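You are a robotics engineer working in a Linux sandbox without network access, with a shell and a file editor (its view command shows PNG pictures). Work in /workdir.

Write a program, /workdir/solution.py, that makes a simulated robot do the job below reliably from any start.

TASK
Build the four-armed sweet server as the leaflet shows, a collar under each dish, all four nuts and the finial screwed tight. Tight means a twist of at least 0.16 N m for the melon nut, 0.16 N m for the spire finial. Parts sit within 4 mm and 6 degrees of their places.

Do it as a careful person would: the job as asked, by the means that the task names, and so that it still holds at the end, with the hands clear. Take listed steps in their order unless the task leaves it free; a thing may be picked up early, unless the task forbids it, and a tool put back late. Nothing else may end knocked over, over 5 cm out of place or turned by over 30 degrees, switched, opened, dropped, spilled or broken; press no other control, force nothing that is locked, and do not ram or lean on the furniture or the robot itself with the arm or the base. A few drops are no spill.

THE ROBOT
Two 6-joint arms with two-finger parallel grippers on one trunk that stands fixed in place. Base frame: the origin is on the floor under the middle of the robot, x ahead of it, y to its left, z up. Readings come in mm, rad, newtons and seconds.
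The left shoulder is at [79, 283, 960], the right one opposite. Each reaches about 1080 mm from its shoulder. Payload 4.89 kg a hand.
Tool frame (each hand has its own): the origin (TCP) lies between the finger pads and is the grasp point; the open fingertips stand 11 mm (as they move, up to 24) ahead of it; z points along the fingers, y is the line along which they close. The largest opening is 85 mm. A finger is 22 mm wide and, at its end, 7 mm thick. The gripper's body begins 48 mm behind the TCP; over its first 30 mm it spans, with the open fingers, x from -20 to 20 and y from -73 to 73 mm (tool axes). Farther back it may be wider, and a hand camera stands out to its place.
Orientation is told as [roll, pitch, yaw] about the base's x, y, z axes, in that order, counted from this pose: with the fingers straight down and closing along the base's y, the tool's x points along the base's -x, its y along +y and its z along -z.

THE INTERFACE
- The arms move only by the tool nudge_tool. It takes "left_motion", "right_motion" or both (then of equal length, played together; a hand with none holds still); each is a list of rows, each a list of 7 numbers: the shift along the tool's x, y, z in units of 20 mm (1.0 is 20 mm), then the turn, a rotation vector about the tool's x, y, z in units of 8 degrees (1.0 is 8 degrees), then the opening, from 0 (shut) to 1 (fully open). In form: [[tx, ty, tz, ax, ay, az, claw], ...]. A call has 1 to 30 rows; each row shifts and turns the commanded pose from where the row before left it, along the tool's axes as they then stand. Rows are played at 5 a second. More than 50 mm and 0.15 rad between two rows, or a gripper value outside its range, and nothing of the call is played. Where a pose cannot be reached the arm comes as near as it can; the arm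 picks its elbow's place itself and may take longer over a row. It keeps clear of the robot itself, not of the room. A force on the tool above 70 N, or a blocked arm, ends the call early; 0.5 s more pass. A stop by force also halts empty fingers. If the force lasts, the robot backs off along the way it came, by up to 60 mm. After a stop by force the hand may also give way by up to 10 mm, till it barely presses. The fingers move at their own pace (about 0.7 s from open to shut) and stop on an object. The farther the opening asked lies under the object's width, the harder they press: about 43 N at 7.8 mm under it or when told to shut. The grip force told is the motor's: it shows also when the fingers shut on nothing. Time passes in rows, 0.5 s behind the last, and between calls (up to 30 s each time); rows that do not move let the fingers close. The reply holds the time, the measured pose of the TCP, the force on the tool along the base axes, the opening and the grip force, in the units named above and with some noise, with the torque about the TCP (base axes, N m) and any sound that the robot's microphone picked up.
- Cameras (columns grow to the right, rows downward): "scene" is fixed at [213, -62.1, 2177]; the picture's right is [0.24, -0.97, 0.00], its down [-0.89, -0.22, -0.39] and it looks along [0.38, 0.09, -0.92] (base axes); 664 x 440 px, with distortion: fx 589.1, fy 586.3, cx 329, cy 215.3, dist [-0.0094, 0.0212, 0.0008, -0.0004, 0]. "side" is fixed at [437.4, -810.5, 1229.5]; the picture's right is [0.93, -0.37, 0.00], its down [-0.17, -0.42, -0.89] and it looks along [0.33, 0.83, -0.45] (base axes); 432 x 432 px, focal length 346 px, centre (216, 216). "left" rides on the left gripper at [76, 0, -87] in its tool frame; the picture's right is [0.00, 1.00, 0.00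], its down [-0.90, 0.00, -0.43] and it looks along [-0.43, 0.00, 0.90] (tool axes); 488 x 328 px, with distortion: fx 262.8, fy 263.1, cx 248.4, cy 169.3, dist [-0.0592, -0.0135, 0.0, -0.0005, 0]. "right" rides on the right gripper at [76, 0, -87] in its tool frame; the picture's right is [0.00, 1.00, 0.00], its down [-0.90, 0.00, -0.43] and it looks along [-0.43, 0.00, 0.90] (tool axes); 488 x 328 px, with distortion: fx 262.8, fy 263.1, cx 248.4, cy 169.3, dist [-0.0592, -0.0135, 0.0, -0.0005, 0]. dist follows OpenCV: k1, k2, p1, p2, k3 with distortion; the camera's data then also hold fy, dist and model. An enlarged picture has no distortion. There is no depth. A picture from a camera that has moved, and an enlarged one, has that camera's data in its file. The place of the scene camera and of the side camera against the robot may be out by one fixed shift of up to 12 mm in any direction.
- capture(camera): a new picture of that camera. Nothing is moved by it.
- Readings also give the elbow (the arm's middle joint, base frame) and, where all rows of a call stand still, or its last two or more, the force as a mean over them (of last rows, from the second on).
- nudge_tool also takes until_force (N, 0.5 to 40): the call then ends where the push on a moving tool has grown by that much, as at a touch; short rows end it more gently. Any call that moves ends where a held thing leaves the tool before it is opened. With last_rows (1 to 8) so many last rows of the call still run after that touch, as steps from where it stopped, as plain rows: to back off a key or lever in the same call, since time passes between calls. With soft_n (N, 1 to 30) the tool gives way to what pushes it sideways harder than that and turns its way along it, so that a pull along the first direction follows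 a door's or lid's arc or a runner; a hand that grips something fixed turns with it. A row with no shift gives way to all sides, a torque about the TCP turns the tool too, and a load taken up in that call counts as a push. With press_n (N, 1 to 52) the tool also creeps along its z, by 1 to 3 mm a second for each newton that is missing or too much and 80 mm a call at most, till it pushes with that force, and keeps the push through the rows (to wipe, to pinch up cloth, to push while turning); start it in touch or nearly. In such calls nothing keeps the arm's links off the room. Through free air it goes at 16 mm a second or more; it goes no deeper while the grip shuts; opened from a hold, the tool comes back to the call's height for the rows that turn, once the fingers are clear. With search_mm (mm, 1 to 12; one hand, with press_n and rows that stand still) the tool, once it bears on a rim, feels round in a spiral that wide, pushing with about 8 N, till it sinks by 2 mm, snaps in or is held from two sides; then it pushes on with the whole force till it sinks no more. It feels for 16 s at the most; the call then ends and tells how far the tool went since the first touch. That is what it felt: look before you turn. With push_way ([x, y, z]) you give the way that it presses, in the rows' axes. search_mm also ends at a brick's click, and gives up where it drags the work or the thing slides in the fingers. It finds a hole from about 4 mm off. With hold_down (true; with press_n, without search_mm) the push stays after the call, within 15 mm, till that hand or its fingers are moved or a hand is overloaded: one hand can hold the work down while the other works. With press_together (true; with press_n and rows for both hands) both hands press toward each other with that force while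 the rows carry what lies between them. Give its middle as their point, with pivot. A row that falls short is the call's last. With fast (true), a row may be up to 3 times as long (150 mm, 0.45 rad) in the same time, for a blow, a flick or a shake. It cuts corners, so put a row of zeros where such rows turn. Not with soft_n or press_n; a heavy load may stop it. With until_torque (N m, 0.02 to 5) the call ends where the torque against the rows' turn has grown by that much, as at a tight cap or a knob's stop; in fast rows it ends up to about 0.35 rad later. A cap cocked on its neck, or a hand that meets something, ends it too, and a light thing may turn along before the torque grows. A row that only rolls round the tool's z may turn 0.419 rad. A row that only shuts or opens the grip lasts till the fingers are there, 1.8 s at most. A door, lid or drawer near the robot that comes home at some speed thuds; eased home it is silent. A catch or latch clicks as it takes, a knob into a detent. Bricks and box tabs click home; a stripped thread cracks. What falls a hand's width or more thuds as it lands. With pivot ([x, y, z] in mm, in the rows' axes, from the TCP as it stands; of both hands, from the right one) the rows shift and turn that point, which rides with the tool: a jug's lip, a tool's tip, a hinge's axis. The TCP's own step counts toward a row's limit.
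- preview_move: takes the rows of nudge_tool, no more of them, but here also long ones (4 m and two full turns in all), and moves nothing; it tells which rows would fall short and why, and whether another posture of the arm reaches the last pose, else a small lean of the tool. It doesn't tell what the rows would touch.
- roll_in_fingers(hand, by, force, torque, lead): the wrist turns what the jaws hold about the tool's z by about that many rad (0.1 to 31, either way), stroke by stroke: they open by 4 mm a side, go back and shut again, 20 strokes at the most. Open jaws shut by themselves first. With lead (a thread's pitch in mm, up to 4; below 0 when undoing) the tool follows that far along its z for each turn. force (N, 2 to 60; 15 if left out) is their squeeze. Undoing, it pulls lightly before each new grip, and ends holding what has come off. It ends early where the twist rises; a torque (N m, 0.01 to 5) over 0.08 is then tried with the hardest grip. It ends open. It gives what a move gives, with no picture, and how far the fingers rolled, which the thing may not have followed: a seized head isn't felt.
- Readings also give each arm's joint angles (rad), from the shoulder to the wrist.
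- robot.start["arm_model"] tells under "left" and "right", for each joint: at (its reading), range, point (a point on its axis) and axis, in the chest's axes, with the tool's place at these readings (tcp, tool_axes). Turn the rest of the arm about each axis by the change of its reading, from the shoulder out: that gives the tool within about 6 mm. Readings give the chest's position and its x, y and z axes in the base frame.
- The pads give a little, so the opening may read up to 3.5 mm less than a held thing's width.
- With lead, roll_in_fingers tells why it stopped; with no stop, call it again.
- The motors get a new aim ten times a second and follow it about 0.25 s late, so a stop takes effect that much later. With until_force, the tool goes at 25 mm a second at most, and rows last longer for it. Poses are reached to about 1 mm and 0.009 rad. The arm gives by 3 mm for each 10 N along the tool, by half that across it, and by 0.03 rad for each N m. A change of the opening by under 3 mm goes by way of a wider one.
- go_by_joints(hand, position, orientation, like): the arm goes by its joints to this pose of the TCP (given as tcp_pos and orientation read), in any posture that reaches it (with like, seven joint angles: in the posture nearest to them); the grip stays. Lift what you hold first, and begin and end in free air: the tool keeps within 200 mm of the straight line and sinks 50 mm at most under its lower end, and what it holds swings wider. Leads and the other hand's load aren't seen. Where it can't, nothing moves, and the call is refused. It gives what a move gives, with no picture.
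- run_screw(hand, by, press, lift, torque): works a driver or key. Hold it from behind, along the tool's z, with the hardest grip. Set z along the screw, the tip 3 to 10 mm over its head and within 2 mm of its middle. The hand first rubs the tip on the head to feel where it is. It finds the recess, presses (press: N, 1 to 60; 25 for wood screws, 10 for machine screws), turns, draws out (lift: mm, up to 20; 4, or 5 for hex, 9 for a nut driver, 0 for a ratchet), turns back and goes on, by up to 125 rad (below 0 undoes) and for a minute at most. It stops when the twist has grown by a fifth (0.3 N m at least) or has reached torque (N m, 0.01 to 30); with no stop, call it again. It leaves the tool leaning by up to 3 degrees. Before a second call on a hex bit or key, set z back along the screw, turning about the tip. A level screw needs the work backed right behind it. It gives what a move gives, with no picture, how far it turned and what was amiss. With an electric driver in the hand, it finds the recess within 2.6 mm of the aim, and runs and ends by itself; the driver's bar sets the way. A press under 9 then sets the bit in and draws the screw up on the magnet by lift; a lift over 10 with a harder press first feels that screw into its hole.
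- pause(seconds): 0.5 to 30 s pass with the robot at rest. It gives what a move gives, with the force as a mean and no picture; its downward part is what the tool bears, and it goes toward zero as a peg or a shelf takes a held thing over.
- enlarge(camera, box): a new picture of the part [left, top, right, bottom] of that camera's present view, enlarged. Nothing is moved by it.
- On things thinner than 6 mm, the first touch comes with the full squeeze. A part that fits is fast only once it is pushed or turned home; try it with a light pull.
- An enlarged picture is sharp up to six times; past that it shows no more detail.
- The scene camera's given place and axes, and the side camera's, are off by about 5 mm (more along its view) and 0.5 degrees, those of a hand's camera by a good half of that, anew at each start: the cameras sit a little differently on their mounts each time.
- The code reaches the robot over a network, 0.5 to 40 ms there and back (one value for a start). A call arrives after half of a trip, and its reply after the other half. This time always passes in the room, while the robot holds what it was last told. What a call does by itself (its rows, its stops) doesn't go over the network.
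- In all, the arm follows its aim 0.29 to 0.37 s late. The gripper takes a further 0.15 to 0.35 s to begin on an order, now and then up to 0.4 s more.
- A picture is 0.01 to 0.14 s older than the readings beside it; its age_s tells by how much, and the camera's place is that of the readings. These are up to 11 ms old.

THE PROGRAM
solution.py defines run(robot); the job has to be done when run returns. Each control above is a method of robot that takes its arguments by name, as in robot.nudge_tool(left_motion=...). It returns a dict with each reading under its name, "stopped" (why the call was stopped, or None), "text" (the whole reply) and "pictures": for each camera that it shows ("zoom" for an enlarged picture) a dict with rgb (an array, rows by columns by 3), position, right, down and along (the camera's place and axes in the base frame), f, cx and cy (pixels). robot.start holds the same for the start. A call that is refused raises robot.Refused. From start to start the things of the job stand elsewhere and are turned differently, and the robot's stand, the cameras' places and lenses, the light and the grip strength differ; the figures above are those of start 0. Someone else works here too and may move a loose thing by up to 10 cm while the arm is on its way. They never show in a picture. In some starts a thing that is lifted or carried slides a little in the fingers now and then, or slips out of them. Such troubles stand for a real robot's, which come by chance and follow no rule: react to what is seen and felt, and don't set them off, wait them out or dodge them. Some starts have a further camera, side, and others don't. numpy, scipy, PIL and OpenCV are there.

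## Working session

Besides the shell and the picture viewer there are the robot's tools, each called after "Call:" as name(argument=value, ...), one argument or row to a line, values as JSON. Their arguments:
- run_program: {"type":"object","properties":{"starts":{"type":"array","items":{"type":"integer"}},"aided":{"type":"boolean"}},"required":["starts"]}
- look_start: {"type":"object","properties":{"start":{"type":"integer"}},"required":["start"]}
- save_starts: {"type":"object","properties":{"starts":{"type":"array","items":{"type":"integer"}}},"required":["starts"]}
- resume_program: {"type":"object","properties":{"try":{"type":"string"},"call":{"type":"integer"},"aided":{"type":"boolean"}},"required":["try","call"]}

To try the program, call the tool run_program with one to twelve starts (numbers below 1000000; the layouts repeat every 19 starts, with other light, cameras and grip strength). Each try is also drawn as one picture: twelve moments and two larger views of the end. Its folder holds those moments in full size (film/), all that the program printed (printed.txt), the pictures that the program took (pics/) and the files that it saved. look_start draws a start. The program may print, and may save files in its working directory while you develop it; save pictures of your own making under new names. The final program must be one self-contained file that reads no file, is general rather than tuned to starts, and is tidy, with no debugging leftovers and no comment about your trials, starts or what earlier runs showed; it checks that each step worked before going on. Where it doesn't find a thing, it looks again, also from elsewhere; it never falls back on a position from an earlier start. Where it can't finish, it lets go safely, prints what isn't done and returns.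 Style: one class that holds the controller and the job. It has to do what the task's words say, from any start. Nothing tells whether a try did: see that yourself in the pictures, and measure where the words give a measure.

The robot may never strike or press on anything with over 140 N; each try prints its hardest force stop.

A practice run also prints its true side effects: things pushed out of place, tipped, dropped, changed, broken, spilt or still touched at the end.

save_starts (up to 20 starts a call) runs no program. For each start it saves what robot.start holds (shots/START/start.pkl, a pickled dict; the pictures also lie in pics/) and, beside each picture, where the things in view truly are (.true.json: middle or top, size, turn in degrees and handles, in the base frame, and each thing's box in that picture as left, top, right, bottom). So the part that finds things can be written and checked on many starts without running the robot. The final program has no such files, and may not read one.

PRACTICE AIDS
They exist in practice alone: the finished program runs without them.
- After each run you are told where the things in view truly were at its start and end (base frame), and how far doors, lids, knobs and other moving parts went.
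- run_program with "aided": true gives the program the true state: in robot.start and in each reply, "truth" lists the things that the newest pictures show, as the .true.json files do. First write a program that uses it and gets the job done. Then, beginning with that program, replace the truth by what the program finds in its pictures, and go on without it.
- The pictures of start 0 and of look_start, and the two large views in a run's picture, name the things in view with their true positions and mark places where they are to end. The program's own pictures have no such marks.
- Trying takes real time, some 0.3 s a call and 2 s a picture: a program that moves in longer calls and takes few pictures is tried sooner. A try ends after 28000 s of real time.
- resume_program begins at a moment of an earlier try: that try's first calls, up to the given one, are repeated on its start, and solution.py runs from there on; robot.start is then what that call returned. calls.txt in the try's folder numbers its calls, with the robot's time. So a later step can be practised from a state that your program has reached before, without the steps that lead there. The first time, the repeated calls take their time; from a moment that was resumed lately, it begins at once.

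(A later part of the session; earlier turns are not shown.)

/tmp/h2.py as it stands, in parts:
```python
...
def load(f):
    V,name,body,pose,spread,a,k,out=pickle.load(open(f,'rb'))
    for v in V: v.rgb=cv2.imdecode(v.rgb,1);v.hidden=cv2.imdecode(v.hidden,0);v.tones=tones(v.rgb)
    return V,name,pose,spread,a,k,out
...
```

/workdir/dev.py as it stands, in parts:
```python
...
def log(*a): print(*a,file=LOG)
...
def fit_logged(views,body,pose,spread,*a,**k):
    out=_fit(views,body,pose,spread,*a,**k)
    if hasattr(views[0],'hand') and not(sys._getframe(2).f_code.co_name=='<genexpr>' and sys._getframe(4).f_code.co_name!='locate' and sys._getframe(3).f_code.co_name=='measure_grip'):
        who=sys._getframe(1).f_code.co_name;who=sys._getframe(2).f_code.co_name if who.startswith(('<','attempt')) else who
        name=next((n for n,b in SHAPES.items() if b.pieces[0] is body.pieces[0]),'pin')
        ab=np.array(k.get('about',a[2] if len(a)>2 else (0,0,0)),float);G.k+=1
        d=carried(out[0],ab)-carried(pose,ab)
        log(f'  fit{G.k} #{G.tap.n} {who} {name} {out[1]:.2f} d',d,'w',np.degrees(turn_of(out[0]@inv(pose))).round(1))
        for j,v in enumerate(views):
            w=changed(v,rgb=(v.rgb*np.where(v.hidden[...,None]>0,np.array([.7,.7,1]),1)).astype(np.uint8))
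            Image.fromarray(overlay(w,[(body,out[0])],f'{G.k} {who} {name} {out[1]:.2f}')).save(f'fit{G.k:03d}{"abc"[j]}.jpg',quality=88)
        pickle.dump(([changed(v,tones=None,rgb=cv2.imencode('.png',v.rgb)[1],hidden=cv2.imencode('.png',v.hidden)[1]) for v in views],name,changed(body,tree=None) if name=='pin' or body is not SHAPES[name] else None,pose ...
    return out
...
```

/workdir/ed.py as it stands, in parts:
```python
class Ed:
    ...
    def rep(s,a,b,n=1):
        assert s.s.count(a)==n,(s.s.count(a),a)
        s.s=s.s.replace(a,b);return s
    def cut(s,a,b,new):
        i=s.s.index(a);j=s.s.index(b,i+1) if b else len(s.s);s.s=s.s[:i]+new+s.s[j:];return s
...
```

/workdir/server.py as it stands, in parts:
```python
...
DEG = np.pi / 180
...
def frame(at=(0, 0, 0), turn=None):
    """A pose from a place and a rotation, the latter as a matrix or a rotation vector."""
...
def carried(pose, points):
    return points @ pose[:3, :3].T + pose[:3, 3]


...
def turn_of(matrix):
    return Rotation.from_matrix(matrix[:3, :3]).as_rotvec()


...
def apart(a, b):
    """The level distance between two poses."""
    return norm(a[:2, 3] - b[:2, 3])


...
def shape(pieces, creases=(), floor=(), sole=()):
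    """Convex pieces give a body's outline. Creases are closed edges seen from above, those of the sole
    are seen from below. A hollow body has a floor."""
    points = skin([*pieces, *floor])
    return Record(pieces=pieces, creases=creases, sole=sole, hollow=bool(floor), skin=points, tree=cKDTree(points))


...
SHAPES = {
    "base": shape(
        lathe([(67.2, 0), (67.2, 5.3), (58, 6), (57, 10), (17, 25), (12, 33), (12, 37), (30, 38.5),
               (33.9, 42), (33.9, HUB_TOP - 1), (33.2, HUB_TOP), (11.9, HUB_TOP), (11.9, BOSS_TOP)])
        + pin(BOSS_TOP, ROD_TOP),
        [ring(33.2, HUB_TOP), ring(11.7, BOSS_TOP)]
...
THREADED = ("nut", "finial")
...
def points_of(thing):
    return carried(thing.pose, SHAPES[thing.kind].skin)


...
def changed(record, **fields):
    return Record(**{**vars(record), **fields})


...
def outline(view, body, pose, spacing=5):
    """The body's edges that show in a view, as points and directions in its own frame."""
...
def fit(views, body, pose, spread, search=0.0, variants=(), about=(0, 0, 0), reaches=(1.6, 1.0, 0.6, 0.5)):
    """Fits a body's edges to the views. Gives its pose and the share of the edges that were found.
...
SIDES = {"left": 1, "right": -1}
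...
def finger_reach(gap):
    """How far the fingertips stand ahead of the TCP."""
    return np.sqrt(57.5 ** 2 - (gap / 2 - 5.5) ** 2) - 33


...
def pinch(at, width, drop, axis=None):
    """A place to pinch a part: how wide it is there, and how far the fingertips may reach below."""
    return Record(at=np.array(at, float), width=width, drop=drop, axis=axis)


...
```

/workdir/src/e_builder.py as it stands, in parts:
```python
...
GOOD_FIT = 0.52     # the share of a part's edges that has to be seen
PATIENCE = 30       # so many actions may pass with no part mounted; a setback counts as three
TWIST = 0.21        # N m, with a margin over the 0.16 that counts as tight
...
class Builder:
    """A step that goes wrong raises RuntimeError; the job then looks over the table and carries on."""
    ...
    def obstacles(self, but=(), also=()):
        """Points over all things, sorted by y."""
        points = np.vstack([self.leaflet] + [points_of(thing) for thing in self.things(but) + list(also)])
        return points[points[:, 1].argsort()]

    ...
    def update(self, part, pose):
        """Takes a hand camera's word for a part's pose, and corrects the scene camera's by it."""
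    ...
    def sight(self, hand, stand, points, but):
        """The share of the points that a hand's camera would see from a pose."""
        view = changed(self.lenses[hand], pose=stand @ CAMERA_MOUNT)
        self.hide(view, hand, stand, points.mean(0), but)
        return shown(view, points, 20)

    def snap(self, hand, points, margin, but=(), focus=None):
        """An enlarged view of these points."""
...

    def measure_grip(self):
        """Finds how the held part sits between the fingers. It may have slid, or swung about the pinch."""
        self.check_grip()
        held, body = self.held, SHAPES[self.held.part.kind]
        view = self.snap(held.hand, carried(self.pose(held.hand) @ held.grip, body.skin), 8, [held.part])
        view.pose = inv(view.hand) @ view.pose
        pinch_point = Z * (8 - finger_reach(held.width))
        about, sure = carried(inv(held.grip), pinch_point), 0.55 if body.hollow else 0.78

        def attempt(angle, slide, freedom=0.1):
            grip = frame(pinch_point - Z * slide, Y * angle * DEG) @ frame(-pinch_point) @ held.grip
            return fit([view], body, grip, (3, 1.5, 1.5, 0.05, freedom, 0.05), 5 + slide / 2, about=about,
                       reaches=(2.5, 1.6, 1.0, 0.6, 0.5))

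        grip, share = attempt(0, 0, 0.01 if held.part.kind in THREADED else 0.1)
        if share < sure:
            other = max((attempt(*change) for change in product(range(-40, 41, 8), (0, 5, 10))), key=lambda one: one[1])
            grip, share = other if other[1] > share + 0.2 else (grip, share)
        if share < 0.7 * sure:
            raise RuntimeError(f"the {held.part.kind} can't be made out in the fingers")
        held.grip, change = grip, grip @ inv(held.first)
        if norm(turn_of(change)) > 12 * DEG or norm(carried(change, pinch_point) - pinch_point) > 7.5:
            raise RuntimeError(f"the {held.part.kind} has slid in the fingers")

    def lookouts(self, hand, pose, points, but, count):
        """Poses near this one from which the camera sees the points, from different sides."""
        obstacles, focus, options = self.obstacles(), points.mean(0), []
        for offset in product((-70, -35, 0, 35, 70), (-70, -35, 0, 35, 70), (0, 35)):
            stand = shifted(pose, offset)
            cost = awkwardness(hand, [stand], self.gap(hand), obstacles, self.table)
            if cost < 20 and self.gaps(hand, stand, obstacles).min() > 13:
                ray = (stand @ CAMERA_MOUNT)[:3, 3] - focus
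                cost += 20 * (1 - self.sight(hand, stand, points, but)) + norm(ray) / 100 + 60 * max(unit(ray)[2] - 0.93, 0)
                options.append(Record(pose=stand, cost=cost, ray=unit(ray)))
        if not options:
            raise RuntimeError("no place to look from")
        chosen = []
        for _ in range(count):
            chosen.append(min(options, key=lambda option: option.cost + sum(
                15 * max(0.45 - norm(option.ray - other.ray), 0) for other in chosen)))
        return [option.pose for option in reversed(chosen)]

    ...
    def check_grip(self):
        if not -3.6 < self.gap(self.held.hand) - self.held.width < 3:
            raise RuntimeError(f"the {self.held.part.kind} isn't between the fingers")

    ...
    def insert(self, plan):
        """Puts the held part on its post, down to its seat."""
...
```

View /tmp/m.png

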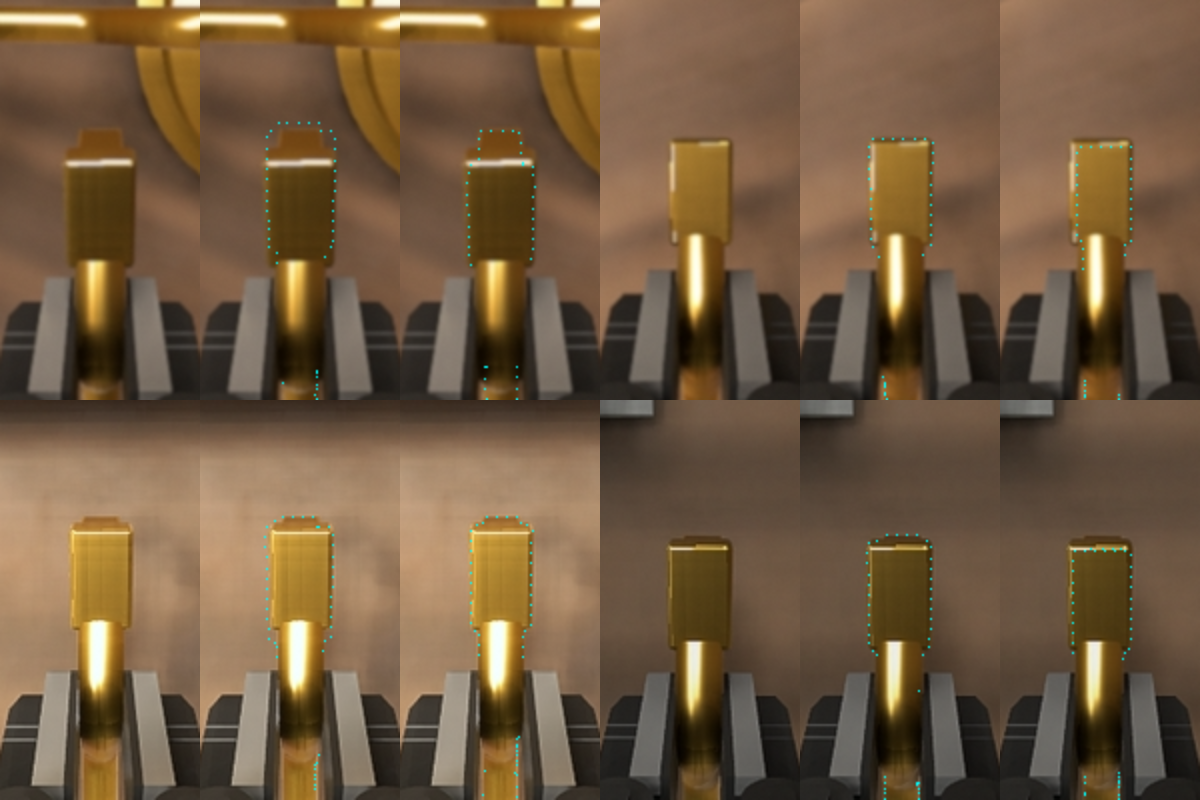

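```bash
cd /workdir && python - <<'EOF'
from ed import Ed
with Ed('src/e_builder.py') as e:
    e.rep('''        """Points over all things, sorted by y."""
        points = np.vstack([self.leaflet] + [points_of(thing) for thing in self.things(but) + list(also)])
''','''        """Points over all things, sorted by y. A nut that wasn't seen from nearby may be the taller finial."""
        things = [changed(thing, kind="finial") if thing.kind == "nut" and not thing.sure else thing
                  for thing in self.things(but)]
        points = np.vstack([self.leaflet] + [points_of(thing) for thing in things + list(also)])
''')
    e.cut("    def measure_grip(self):","    def lookouts(self",'''    def measure_grip(self):
        """Finds how the held part sits between the fingers, unless the server blocks the view of it.
        It may have slid, or swung about the pinch."""
        self.check_grip()
        held, body, pose = self.held, SHAPES[self.held.part.kind], self.pose(self.held.hand)
        points = carried(pose @ held.grip, body.skin)
        blocked, free = (self.sight(held.hand, pose, points, [held.part, *but]) for but in ([], self.things()))
        if blocked < 0.8 * free:
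            return
        view = self.snap(held.hand, points, 8, [held.part])
        view.pose = inv(view.hand) @ view.pose
        pinch_point = Z * (8 - finger_reach(held.width))
        about, sure = carried(inv(held.grip), pinch_point), 0.55 if body.hollow else 0.7

        def attempt(angle, slide, freedom=0.1):
            grip = frame(pinch_point - Z * slide, Y * angle * DEG) @ frame(-pinch_point) @ held.grip
            grip, share = fit([view], body, grip, (3, 1.5, 1.5, 0.05, freedom, 0.05), 5 + slide / 2, about=about,
                              reaches=(2.5, 1.6, 1.0, 0.6, 0.5))
            return Record(grip=grip, share=share, edges=len(outline(view, body, grip)[0]))

        best = first = attempt(0, 0, 0.01 if held.part.kind in THREADED else 0.1)
        for change in product(range(-40, 41, 8), (0, 5, 10)) if first.share < sure else ():
            other = attempt(*change)
            if other.edges > 0.8 * first.edges and other.share > max(best.share, first.share + 0.4 * sure):
                best = other
        if best.share < 0.7 * sure:
            raise RuntimeError(f"the {held.part.kind} can't be made out in the fingers")
        held.grip, change = best.grip, best.grip @ inv(held.first)
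        if norm(turn_of(change)) > 12 * DEG or norm(carried(change, pinch_point) - pinch_point) > 7.5:
            raise RuntimeError(f"the {held.part.kind} has slid in the fingers")

''')
    e.rep("PATIENCE = 30 ","PATIENCE = 45 ")
EOF
python build.py; sed -i "s/sys._getframe(2).f_code.co_name=='<genexpr>' and sys._getframe(4).f_code.co_name!='locate' and sys._getframe(3).f_code.co_name=='measure_grip'/sys._getframe(2).f_code.co_name=='measure_grip' and 'first' in sys._getframe(2).f_locals/" dev.py; grep -c "'first' in" dev.py
cat > /tmp/d.py <<'EOF'
import sys;sys.path.insert(0,'/workdir')
from dbg import *
import re,glob
# how often would measure_grip be skipped? replay with stored states
for run in sys.argv[1:]:
  S=sorted(int(f.split('_')[-1][:-4]) for f in glob.glob(run+'/state_*.pkl'));out=[]
  for l in open(run+'/log.txt'):
    m=re.match(r'  fit(\d+) #(\d+) measure_grip (.*) (\d\.\d\d) d',l)
    if not m: continue
    V,name,body,grip,*_=pickle.load(open(f'{run}/fit{int(m[1]):03d}.pkl','rb'));P=V[0].hand
    b=Builder.__new__(Builder);vars(b).update(pickle.load(open(f'{run}/state_{max(s for s in S if s<int(m[2]))}.pkl','rb')))
    for h in SIDES: b.lenses[h].rgb=np.zeros(b.lenses[h].rgb.shape[:2]+(3,),np.uint8)
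    part=min([p for p in b.loose if p.kind==name or name in THREADED and p.kind in THREADED],key=lambda p:apart(p.pose,P@grip))
    b.readings['right_finger_gap']={'arm':9.3,'collar':28,'column':23}.get(name,4 if 'dish' in name else 24)
    b.held=Record(hand='right',part=part,grip=grip);pts=carried(P@grip,SHAPES[name].skin)
    a,f=(b.sight('right',P,pts,[part,*but]) for but in([],b.things()))
    if a<.95*f: out.append('%s:%s %.2f(%s)'%(m[1],name[:3],a/f,m[4]))
  print(run,out)
EOF
python /tmp/d.py runs/041_start4[5689] runs/039_start43
```

```text
1
runs/041_start45 []
runs/041_start46 ['56:arm 0.65(0.80)', '72:arm 0.59(0.65)', '77:arm 0.61(0.68)', '86:arm 0.32(0.69)', '91:arm 0.59(0.77)']
runs/041_start48 ['79:arm 0.54(0.90)']
runs/041_start49 ['34:arm 0.13(0.00)', '42:arm 0.14(0.00)', '48:arm 0.55(0.00)', '54:arm 0.45(0.00)', '60:arm 0.32(0.00)', '66:arm 0.34(0.00)', '72:arm 0.31(0.00)', '78:arm 0.40(0.00)']
runs/039_start43 ['50:arm 0.60(0.87)', '63:col 0.56(1.00)']
```

```bash
cd /workdir && wc -l src/*.py server.py solution.py && cat solution.py
```

```text
   289 src/a_geometry.py
   202 src/b_vision.py
   133 src/c_survey.py
   187 src/d_arms.py
  1012 src/e_builder.py
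  1823 server.py
     6 solution.py
  3652 total
import sys; sys.path.insert(0,'/workdir')
from dev import *
def run(robot):
    b=begin(robot)
    b.run()
    print('wall',round(time.time()-G.t0))
```

```bash
cd /workdir && cat src/e_builder.py | sed -n 1,420p
```

```text
# ---------------------------------------------------------------- the controller and the job

NOMINAL_TABLE = 740.0
OPENING = 9.0       # how much wider than a part the fingers open
HOVER = 60.0        # how far a hand stands back from its grip to look
LIFT = 28.0         # how far a part is lifted straight up before it is carried
GOOD_FIT = 0.52     # the share of a part's edges that has to be seen
PATIENCE = 45       # so many actions may pass with no part mounted; a setback counts as three
TWIST = 0.21        # N m, with a margin over the 0.16 that counts as tight
PITCH = 1.0         # of the threads
THREAD = 6.1        # how far above its seat a nut's thread takes
STROKE = 2.8        # how far the wrist turns either way from its middle when screwing
# Where a hand stands to see one part from many sides: yaw and lean in degrees, then the offset.
CIRCUIT = [(0, 0, (0, 0, 150)), (0, 0, (0, 0, 55)), (0, 25, (55, 0, 70)), (0, -25, (20, 50, 70)),
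           (95, 20, (20, -50, 70)), (95, -20, (60, 0, 60)), (150, 0, (0, 0, 70)),
           (-95, 20, (20, 50, 70)), (-95, -20, (0, 0, 120)), (-150, 0, (50, -40, 60))]
NUDGES = [np.zeros(3)] + [1.2 * level(a * 60 * DEG) for a in range(6)]  # where to feel for a pin


class Builder:
    """A step that goes wrong raises RuntimeError; the job then looks over the table and carries on."""

    def __init__(self, robot):
        self.robot, self.readings = robot, dict(robot.start)
        self.lenses = {name: view_of(robot.start["pictures"][name]) for name in ("scene", *SIDES)}
        self.camera_shifts = {hand: (self.pose(hand) @ CAMERA_MOUNT - self.lenses[hand].pose)[:3, 3] for hand in SIDES}
        self.camera_errors = {hand: np.eye(4) for hand in SIDES}
        self.claws = {hand: 1.0 for hand in SIDES}
        self.table, self.front, self.leaflet = NOMINAL_TABLE, None, np.zeros((0, 3))
        self.loose, self.racks, self.landmarks = [], [], []
        self.stacks, self.tips = {}, {}
        self.site, self.held, self.calibrated = None, None, set()
        self.cleared, self.tried, self.misses = None, [], []

    # ------------------------------------------------ moving

    def call(self, control, **arguments):
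        reply = getattr(self.robot, control)(**arguments)
        self.readings.update(reply)
        return reply

    def pose(self, hand):
        turn = Rotation.from_euler("xyz", self.readings[hand + "_orientation"]).as_matrix()
        return frame(self.readings[hand + "_tcp_pos"], turn)

    def force(self, hand):
        return np.array(self.readings[hand + "_ft_force"])

    def gap(self, hand):
        return self.readings[hand + "_finger_gap"]

    def slide(self, hand, poses, stride=48.0, **options):
        """Moves along straight lines through the poses. Gives the reason if it was stopped."""
        rows, last = [], self.pose(hand)
        for pose in poses:
            count = int(max(norm((pose - last)[:3, 3]) / stride, norm(turn_of(inv(last) @ pose)) / 0.148)) + 1
            marks = [between(last, pose, k / count) for k in range(count + 1)]
            for step in (inv(a) @ b for a, b in zip(marks, marks[1:])):
                rows.append(np.r_[step[:3, 3] * TOOL_AXES / 20, turn_of(step) * TOOL_AXES / (8 * DEG),
                                  self.claws[hand]].tolist())
            last = pose
        for first in range(0, len(rows), 30):
            stopped = self.call("nudge_tool", **{hand + "_motion": rows[first:first + 30]}, **options)["stopped"]
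            if stopped:
                return stopped
        return None

    def go(self, hand, pose):
        """A short move to a pose. It lands more truly than rows do."""
        stopped = self.call("go_by_joints", hand=hand, position=pose[:3, 3].tolist(),
                            orientation=Rotation.from_matrix(pose[:3, :3]).as_euler("xyz").tolist(),
                            like=list(self.readings[hand + "_joint angles"]))["stopped"]
        if stopped:
            raise RuntimeError(f"the {hand} arm was stopped: {stopped}")

    def gaps(self, hand, pose, points):
        """The room round each piece of a hand, and round what it holds, at a pose."""
        gaps = room(hand, pose, hand_boxes(max(self.gap(hand), self.claws[hand] * FULL_GAP)), points, self.table)
        if self.holds(hand):
            gaps = np.r_[gaps, load_room(self.held.part.kind, pose @ self.held.grip, points, self.table)]
        return gaps

    def travel(self, hand, goal):
        """Takes a hand, and what it holds, over everything else to a pose; slowly where room is scant.
        If it is stopped, it goes a step back along its way."""
        points = self.obstacles()
        paths = (route(hand, self.pose(hand), goal, lambda pose: self.gaps(hand, pose, points), self.table, sidestep)
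                 for sidestep in SIDESTEPS)
        path = next(filter(None, paths), None)
        if path is None:
            raise RuntimeError(f"no clear way for the {hand} hand")
        for tight, steps in groupby(path, lambda step: step[1] < AMPLE):
            poses = [self.pose(hand)] + [pose for pose, _ in steps]
            stopped = self.slide(hand, poses[1:], **({"until_force": 8} if tight else {}))
            if stopped or norm(self.force(hand)) > 7:
                reached = np.argmin([norm((pose - self.pose(hand))[:3, 3]) for pose in poses])
                self.slide(hand, [poses[max(reached - 1, 0)]], stride=15.0)
                raise RuntimeError(f"the {hand} arm was stopped: {stopped or 'it touches something'}")
            self.go(hand, poses[-1])

    def wind(self, hand, angle, stride=0.41, rest=0, **options):
        """Turns the wrist till it stands so far anticlockwise from its middle, and rests for some rows."""
        turn = SIDES[hand] * posture(hand, self.pose(hand)).roll - angle
        count = int(abs(turn) / stride) + 1
        rows = [[0, 0, 0, 0, 0, step / (8 * DEG), self.claws[hand]] for step in [turn / count] * count + [0] * rest]
        return self.call("nudge_tool", **{hand + "_motion": rows}, **options)["stopped"]

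    def set_fingers(self, hand, gap):
        self.claws[hand] = min(gap / FULL_GAP, 1.0)
        self.call("nudge_tool", **{hand + "_motion": [[0, 0, 0, 0, 0, 0, self.claws[hand]]]})

    def park(self, hand):
        rest = frame((400, 520 * SIDES[hand], self.table + 280))
        if norm((self.pose(hand) - rest)[:3, 3]) > 20:
            self.travel(hand, rest)

    def make_way_for(self, hand):
        self.park("left" if hand == "right" else "right")

    # ------------------------------------------------ what is where

    def holds(self, hand):
        return self.held is not None and self.held.hand == hand

    def mounted(self):
        return sum(map(len, self.stacks.values()))

    def things(self, but=()):
        """All that stands on the table or is mounted, without what is held."""
        but = [*but, self.held and self.held.part]
        things = self.loose + self.racks + [part for stack in self.stacks.values() for part in stack]
        return [thing for thing in things if not any(thing is other for other in but)]

    def obstacles(self, but=(), also=()):
        """Points over all things, sorted by y. A nut that wasn't seen from nearby may be the taller finial."""
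        things = [changed(thing, kind="finial") if thing.kind == "nut" and not thing.sure else thing
                  for thing in self.things(but)]
        points = np.vstack([self.leaflet] + [points_of(thing) for thing in things + list(also)])
        return points[points[:, 1].argsort()]

    def scene_error(self, place):
        """How far the scene camera is out at a place, going by things that a hand camera saw too."""
        if not self.landmarks:
            return np.zeros(3)
        places, errors = np.array(self.landmarks).swapaxes(0, 1)
        return np.average(errors, 0, 1 / (norm(places[:, :2] - place[:2], axis=1) + 30) ** 3)

    def update(self, part, pose):
        """Takes a hand camera's word for a part's pose, and corrects the scene camera's by it."""
        if part.sighting is not None:
            self.landmarks.append((part.sighting[:3, 3], (pose - part.sighting)[:3, 3] * (1, 1, 0)))
        part.pose, part.sighting, part.sure = pose, None, True
        for thing in self.loose + self.racks:
            if thing.sighting is not None:
                thing.pose = shifted(thing.sighting, self.scene_error(thing.sighting[:3, 3]))
                thing.pose[2, 3] += self.table - thing.table

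    def scene_views(self):
        """The scene camera's whole picture, then enlarged tiles of it where the table is."""
        lens = self.lenses["scene"]
        size = np.array(lens.rgb.shape[1::-1])
        pixels = project(lens, block(range(520, 1200, 20), range(-820, 780, 20), [self.table]))
        tiles = np.unique(pixels[in_picture(lens, pixels, 0)] // (size // 4), axis=0).astype(int)
        boxes = [np.r_[0, 0, size]] + [np.r_[tile, tile + 1] * np.tile(size // 4, 2) for tile in tiles]
        return [view_of(self.robot.enlarge(camera="scene", box=box.tolist())["pictures"]["zoom"]) for box in boxes]

    def lacking(self):
        """How many things of each kind aren't accounted for."""
        return Counter(COUNTS) - Counter(thing.kind for thing in self.things())

    def map_table(self, top):
        """Finds the table's front edge and the leaflet, which leans back."""
        self.front = front_edge(top, self.table)
        corners = leaflet_outline(top, self.open_table(top, np.zeros_like))
        if corners is not None:
            foot = along_loop(on_plane(top, corners, self.table), corners, 8)[0]
            self.leaflet = np.vstack([foot + (0.4 * z, 0, z) for z in range(0, 330, 10)])

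    def misses_at(self, place):
        """How often a hand camera has lately looked at a place in vain."""
        return sum(norm((place - miss)[:2]) < 20 for miss in self.misses)

    def open_table(self, top, error, in_dishes=False):
        """The pixels of an overhead view that show the table and, if asked for, the insides of dishes.
        Places where the hand cameras have made out nothing time and again are left out."""
        taken = np.zeros_like(top.hidden)
        for thing in sorted(self.things(self.racks), key=lambda thing: thing.pose[2, 3]):
            mask = shadow(top, SHAPES[thing.kind].pieces, shifted(thing.pose, -error(thing.pose[:3, 3])))
            taken[mask > 0] = not (in_dishes and thing.kind in WALLS)
        for miss in self.misses:
            if self.misses_at(miss) > 2:
                paint(taken, project(top, ring(15, 8) + miss - error(miss)))
        if len(self.leaflet):
            paint(taken, project(top, self.leaflet[self.leaflet[:, 2] < self.leaflet[0, 2] + 1]))
        xs = on_plane(top, np.c_[np.zeros(len(taken)), np.arange(len(taken))], self.table)[:, :1]
        return (xs > self.front - 25) & (xs < 1190) & (cv2.dilate(taken | top.hidden, np.ones((7, 7))) == 0)

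    def into_dish(self, top, part, error):
        """A small part's pose, moved along the line of sight onto the floor of any dish that it is seen in."""
        middle = middle_of(part)
        for dish in sorted(self.things(), key=lambda thing: -thing.pose[2, 3]):
            place = on_plane(top, project(top, middle), middle[2] + dish.pose[2, 3] + DISH_FLOOR - self.table)
            if part.kind in SMALL and within(dish, place + error(place)):
                return shifted(part.pose, place - middle)
        return part.pose

    def add_things(self, top, error=np.zeros_like):
        """Adds what an overhead view shows of the lacking things. The scene camera's has an error."""
        for in_dishes in (False, True):
            counts = {kind: count for kind, count in self.lacking().items() if not (in_dishes and kind in WALLS)}
            for thing in find_things(top, self.table, self.open_table(top, error, in_dishes), counts):
                seen = self.into_dish(top, thing, error) if in_dishes else thing.pose
                thing.sighting = None if error is np.zeros_like else seen
                thing.pose, thing.table, thing.sure, thing.lost = shifted(seen, error(seen[:3, 3])), self.table, False, False
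                (self.racks if thing.kind == "rack" else self.loose).append(thing)

    def survey(self):
        """Finds the loose parts from above. Those that the server hides or bears are taken to be where they
        were. For any that are lacking then, the hands' cameras search the table."""
        top = overhead(self.scene_views(), self.table)
        if self.front is None:
            self.map_table(top)
        known, self.loose, self.cleared = self.loose, [], None
        stuffs, screened = stuff_maps(top), ~self.open_table(top, self.scene_error)

        def still_there(part):
            seen = changed(part, pose=shifted(part.pose, -self.scene_error(part.pose[:3, 3])))
            return (lowest(part.kind, part.pose) > self.table + 35
                    or covered(screened, project(top, points_of(seen))).mean() > 0.3
                    or match_at(top, stuffs[part.kind], part.kind, seen.pose, 7).score > 1.25)

        self.loose = [part for part in known if not part.lost and still_there(part)]
        if self.mounted() == 1:
            self.stacks, self.tips = {}, {}
        self.add_things(top, self.scene_error)
        for hand, x, y in product(SIDES, (560, 780), (430, 130)):
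            if self.lacking():
                self.make_way_for(hand)
                self.travel(hand, frame((x, y * SIDES[hand], self.table + 270)))
                view = self.snap(hand, block((x, x + 400), (-900, 900), [self.table]), 0, self.things())
                self.add_things(overhead([view], self.table))
        if self.lacking():
            print("Not found: " + ", ".join(self.lacking()))

    # ------------------------------------------------ looking with a hand camera

    def hide(self, view, hand, pose, focus, but=()):
        """Marks what covers the view of a point: the fingers, what they hold and things in front."""
        pieces = [carried(pose, block(*box.T)) for box in hand_boxes(self.gap(hand))[:8]]
        if self.holds(hand) and not any(self.held.part is part for part in but):
            pieces += [carried(pose @ self.held.grip, piece) for piece in SHAPES[self.held.part.kind].pieces]
        eye = view.pose[:3, 3]
        for thing in self.things(but):
            if norm(thing.pose[:2, 3] - focus[:2]) < 250 and not within(thing, focus):
                own = [carried(thing.pose, piece[::1 + len(piece) // 40]) for piece in SHAPES[thing.kind].pieces]
                pieces += [piece for piece in own if piece[:, 2].max() > focus[2]
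                           and 40 < norm(piece.mean(0) - eye) < norm(focus - eye) + 15]
        view.hidden = cv2.dilate(shadow(view, pieces, np.eye(4)), np.ones((5, 5)))

    def sight(self, hand, stand, points, but):
        """The share of the points that a hand's camera would see from a pose."""
        view = changed(self.lenses[hand], pose=stand @ CAMERA_MOUNT)
        self.hide(view, hand, stand, points.mean(0), but)
        return shown(view, points, 20)

    def snap(self, hand, points, margin, but=(), focus=None):
        """An enlarged view of these points."""
        lens = changed(self.lenses[hand], pose=self.pose(hand) @ CAMERA_MOUNT)
        size, pixels = np.array(lens.rgb.shape[1::-1]), project(lens, points)
        half = (np.ptp(pixels, axis=0) / 2 + margin * scale_at(lens, points.mean(0))) / size
        half = np.clip(half.max(), 1 / 12, 1 / 2) * size
        middle = np.clip((pixels.min(0) + pixels.max(0)) / 2, half, size - half)
        box = np.round(np.r_[middle - half, middle + half]).astype(int).tolist()
        view = view_of(self.robot.enlarge(camera=hand, box=box)["pictures"]["zoom"])
        view.hand = shifted(view.pose, self.camera_shifts[hand]) @ inv(CAMERA_MOUNT)
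        view.pose = view.hand @ CAMERA_MOUNT @ self.camera_errors[hand]
        self.hide(view, hand, view.hand, points.mean(0) if focus is None else focus, but)
        return view

    def calibrate(self, hand):
        """Finds how a hand's camera sits, and the table's height, from many views of one small part."""
        obstacles, easy = self.obstacles(), frame((700, 330 * SIDES[hand], 0))

        def stands(part):
            top = frame(part.pose[:3, 3] + Z * SHAPES[part.kind].skin[:, 2].max())
            poses = [top @ spun(yaw * DEG) @ frame(turn=Y * lean * DEG) @ frame(offset) for yaw, lean, offset in CIRCUIT]
            return [pose for pose in poses if awkwardness(hand, [pose], FULL_GAP, obstacles, self.table) < 3]

        part = min((part for part in self.loose if part.kind in ("collar", "column", "nut") and upright(part.pose)),
                   key=lambda part: apart(part.pose, easy) / 150 + 2 * (part.kind != "collar") - len(stands(part))
                   + self.doubt(part.pose))
        body, top = SHAPES[part.kind], Z * SHAPES[part.kind].skin[:, 2].max()
        self.tried.append(part.pose)
        self.make_way_for(hand)
        views, pixels, shifts, pose, lost = [], [], [], part.pose, 0
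        for stand in stands(part):
            self.travel(hand, shifted(stand, (pose - part.pose)[:3, 3]))
            search = 6 if views else 28
            view = self.snap(hand, carried(pose, body.skin), search + 3, [part])
            seen, share = fit([view], body, pose, (5, 5, 1, 0, 0, 0), search, about=top)
            if share > 0.6:
                pose = shifted(seen, Z * (pose - seen)[2, 3])
                views.append(view)
                shifts.append((self.pose(hand) - view.hand)[:3, 3])
                pixels.append(project(view, carried(seen, top)))
            elif (lost := lost + 1) > 2:
                break
        if len(views) < 6:
            raise RuntimeError(f"the {hand} camera lost sight of a {part.kind}")

        def misses(x):
            offsets = [(project(changed(v, pose=v.pose @ frame(x[:3], x[3:6])), x[6:]) - p) / scale_at(v, x[6:])
                       for v, p in zip(views, pixels)]
            return np.r_[np.ravel(offsets) / 0.2, x[:6] / (3, 3, 3, 0.006, 0.006, 0.006)]

        x = least_squares(misses, np.r_[np.zeros(6), carried(pose, top)], loss="soft_l1", x_scale="jac").x
        self.camera_errors[hand] = self.camera_errors[hand] @ frame(x[:3], x[3:6])
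        self.camera_shifts[hand] = self.camera_shifts[hand] + np.mean(shifts, 0)
        foot = x[6:] + np.mean(shifts, 0) - top
        self.table = foot[2]
        self.update(part, frame(foot))
        self.calibrated.add(hand)

    def locate(self, hand, part):
        """Looks at a loose part from nearby and updates its pose. Only from here can a nut be told from
        the finial, and which way up a small part is."""
        view = self.snap(hand, points_of(part), 14, [part])
        floor = lowest(part.kind, part.pose)
        place = np.r_[middle_of(part)[:2], floor if part.kind in SMALL and floor > self.table + 1.5 else self.table]
        kinds = THREADED if part.kind in THREADED and not part.sure else [part.kind]

        def attempt(kind, poses, leans=False):
            spread = (4, 4, 0.3, 0, 0, 0) if plumb(poses[0]) else (4, 4, 1, 0.05, 0.05, 0.1)
            spread = {"arm": (4, 4, 1.5, 0.03, 0.03, 0.1), "base": (4, 4, 0.3, 0, 0, 0.2)}.get(kind, spread)
            pose, share = fit([view], SHAPES[kind], poses[0], (4, 4, 3, 0.15, 0.15, 0.15) if leans else spread, 12,
                              poses[1:], SHAPES[kind].skin.mean(0), (3, 2) * leans + (1.6, 1.0, 0.6, 0.5))
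            return Record(kind=kind, pose=pose, share=share - 0.15 * leans)

        if part.kind in SMALL:
            seen = [attempt(kind, [shifted(pose, place) for pose in all_round(rest)])
                    for kind in kinds for rest in rests(kind)]
        else:
            seen = [attempt(part.kind, [part.pose @ spun(a * 10 * DEG) for a in range(9 if part.kind == "base" else 1)])]
        if part.kind != "base" and max(one.share for one in seen) < 0.7:
            seen += [attempt(kind, [shifted(pose, place) for pose in leaning(kind, part.pose)], True) for kind in kinds]
        best = max(seen, key=lambda one: one.share + 0.08 * (upright(one.pose) and plumb(one.pose)))
        if best.share < GOOD_FIT or shown(view, points_of(best)) < 0.5:
            part.lost = True
            self.misses.append(place)
            raise RuntimeError(f"the {part.kind} isn't where it was")
        if best.pose[:3, 2] @ part.pose[:3, 2] < 0.98:
            part.sighting = None
        self.update(part, best.pose)
        for other in [other for other in self.loose if other.kind == best.kind and not other.sure][:1]:
            other.kind = part.kind
        part.kind = best.kind

    def look_at(self, part, hands=SIDES):
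        """Brings a hand's camera to where it has a free view of a loose part, and locates that."""
        points, obstacles, options = points_of(part), self.obstacles(), []
        top = frame(np.r_[middle_of(part)[:2], points[:, 2].max()])
        for hand, turn, lean, height in product(hands, ROUND[::2], (0, 22, -22, 44, -44), (HOVER, 2.5 * HOVER)):
            stand = top @ turn @ frame(turn=Y * lean * DEG) @ frame(Z * height)
            cost = awkwardness(hand, [stand], FULL_GAP, obstacles, self.table) + abs(lean) / 20 + height / HOVER
            options += [Record(hand=hand, pose=stand, cost=cost + abs(posture(hand, stand).roll) / 8)] * bool(cost < 20)
        for option in sorted(options, key=lambda option: option.cost):
            if self.sight(option.hand, option.pose, points, [part]) > 0.8:
                self.make_way_for(option.hand)
                self.travel(option.hand, option.pose)
                return self.locate(option.hand, part)
        raise RuntimeError(f"no hand can look at the {part.kind}")

    def measure_grip(self):
        """Finds how the held part sits between the fingers, unless the server blocks the view of it.
        It may have slid, or swung about the pinch."""
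        self.check_grip()
        held, body, pose = self.held, SHAPES[self.held.part.kind], self.pose(self.held.hand)
        points = carried(pose @ held.grip, body.skin)
        blocked, free = (self.sight(held.hand, pose, points, [held.part, *but]) for but in ([], self.things()))
        if blocked < 0.8 * free:
            return
        view = self.snap(held.hand, points, 8, [held.part])
        view.pose = inv(view.hand) @ view.pose
        pinch_point = Z * (8 - finger_reach(held.width))
        about, sure = carried(inv(held.grip), pinch_point), 0.55 if body.hollow else 0.7

        def attempt(angle, slide, freedom=0.1):
            grip = frame(pinch_point - Z * slide, Y * angle * DEG) @ frame(-pinch_point) @ held.grip
            grip, share = fit([view], body, grip, (3, 1.5, 1.5, 0.05, freedom, 0.05), 5 + slide / 2, about=about,
                              reaches=(2.5, 1.6, 1.0, 0.6, 0.5))
            return Record(grip=grip, share=share, edges=len(outline(view, body, grip)[0]))

        best = first = attempt(0, 0, 0.01 if held.part.kind in THREADED else 0.1)
        for change in product(range(-40, 41, 8), (0, 5, 10)) if first.share < sure else ():
            other = attempt(*change)
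            if other.edges > 0.8 * first.edges and other.share > max(best.share, first.share + 0.4 * sure):
                best = other
        if best.share < 0.7 * sure:
            raise RuntimeError(f"the {held.part.kind} can't be made out in the fingers")
        held.grip, change = best.grip, best.grip @ inv(held.first)
        if norm(turn_of(change)) > 12 * DEG or norm(carried(change, pinch_point) - pinch_point) > 7.5:
            raise RuntimeError(f"the {held.part.kind} has slid in the fingers")

    def lookouts(self, hand, pose, points, but, count):
        """Poses near this one from which the camera sees the points, from different sides."""
        obstacles, focus, options = self.obstacles(), points.mean(0), []
        for offset in product((-70, -35, 0, 35, 70), (-70, -35, 0, 35, 70), (0, 35)):
            stand = shifted(pose, offset)
            cost = awkwardness(hand, [stand], self.gap(hand), obstacles, self.table)
            if cost < 20 and self.gaps(hand, stand, obstacles).min() > 13:
                ray = (stand @ CAMERA_MOUNT)[:3, 3] - focus
                cost += 20 * (1 - self.sight(hand, stand, points, but)) + norm(ray) / 100 + 60 * max(unit(ray)[2] - 0.93, 0)
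                options.append(Record(pose=stand, cost=cost, ray=unit(ray)))
        if not options:
            raise RuntimeError("no place to look from")
        chosen = []
        for _ in range(count):
            chosen.append(min(options, key=lambda option: option.cost + sum(
```

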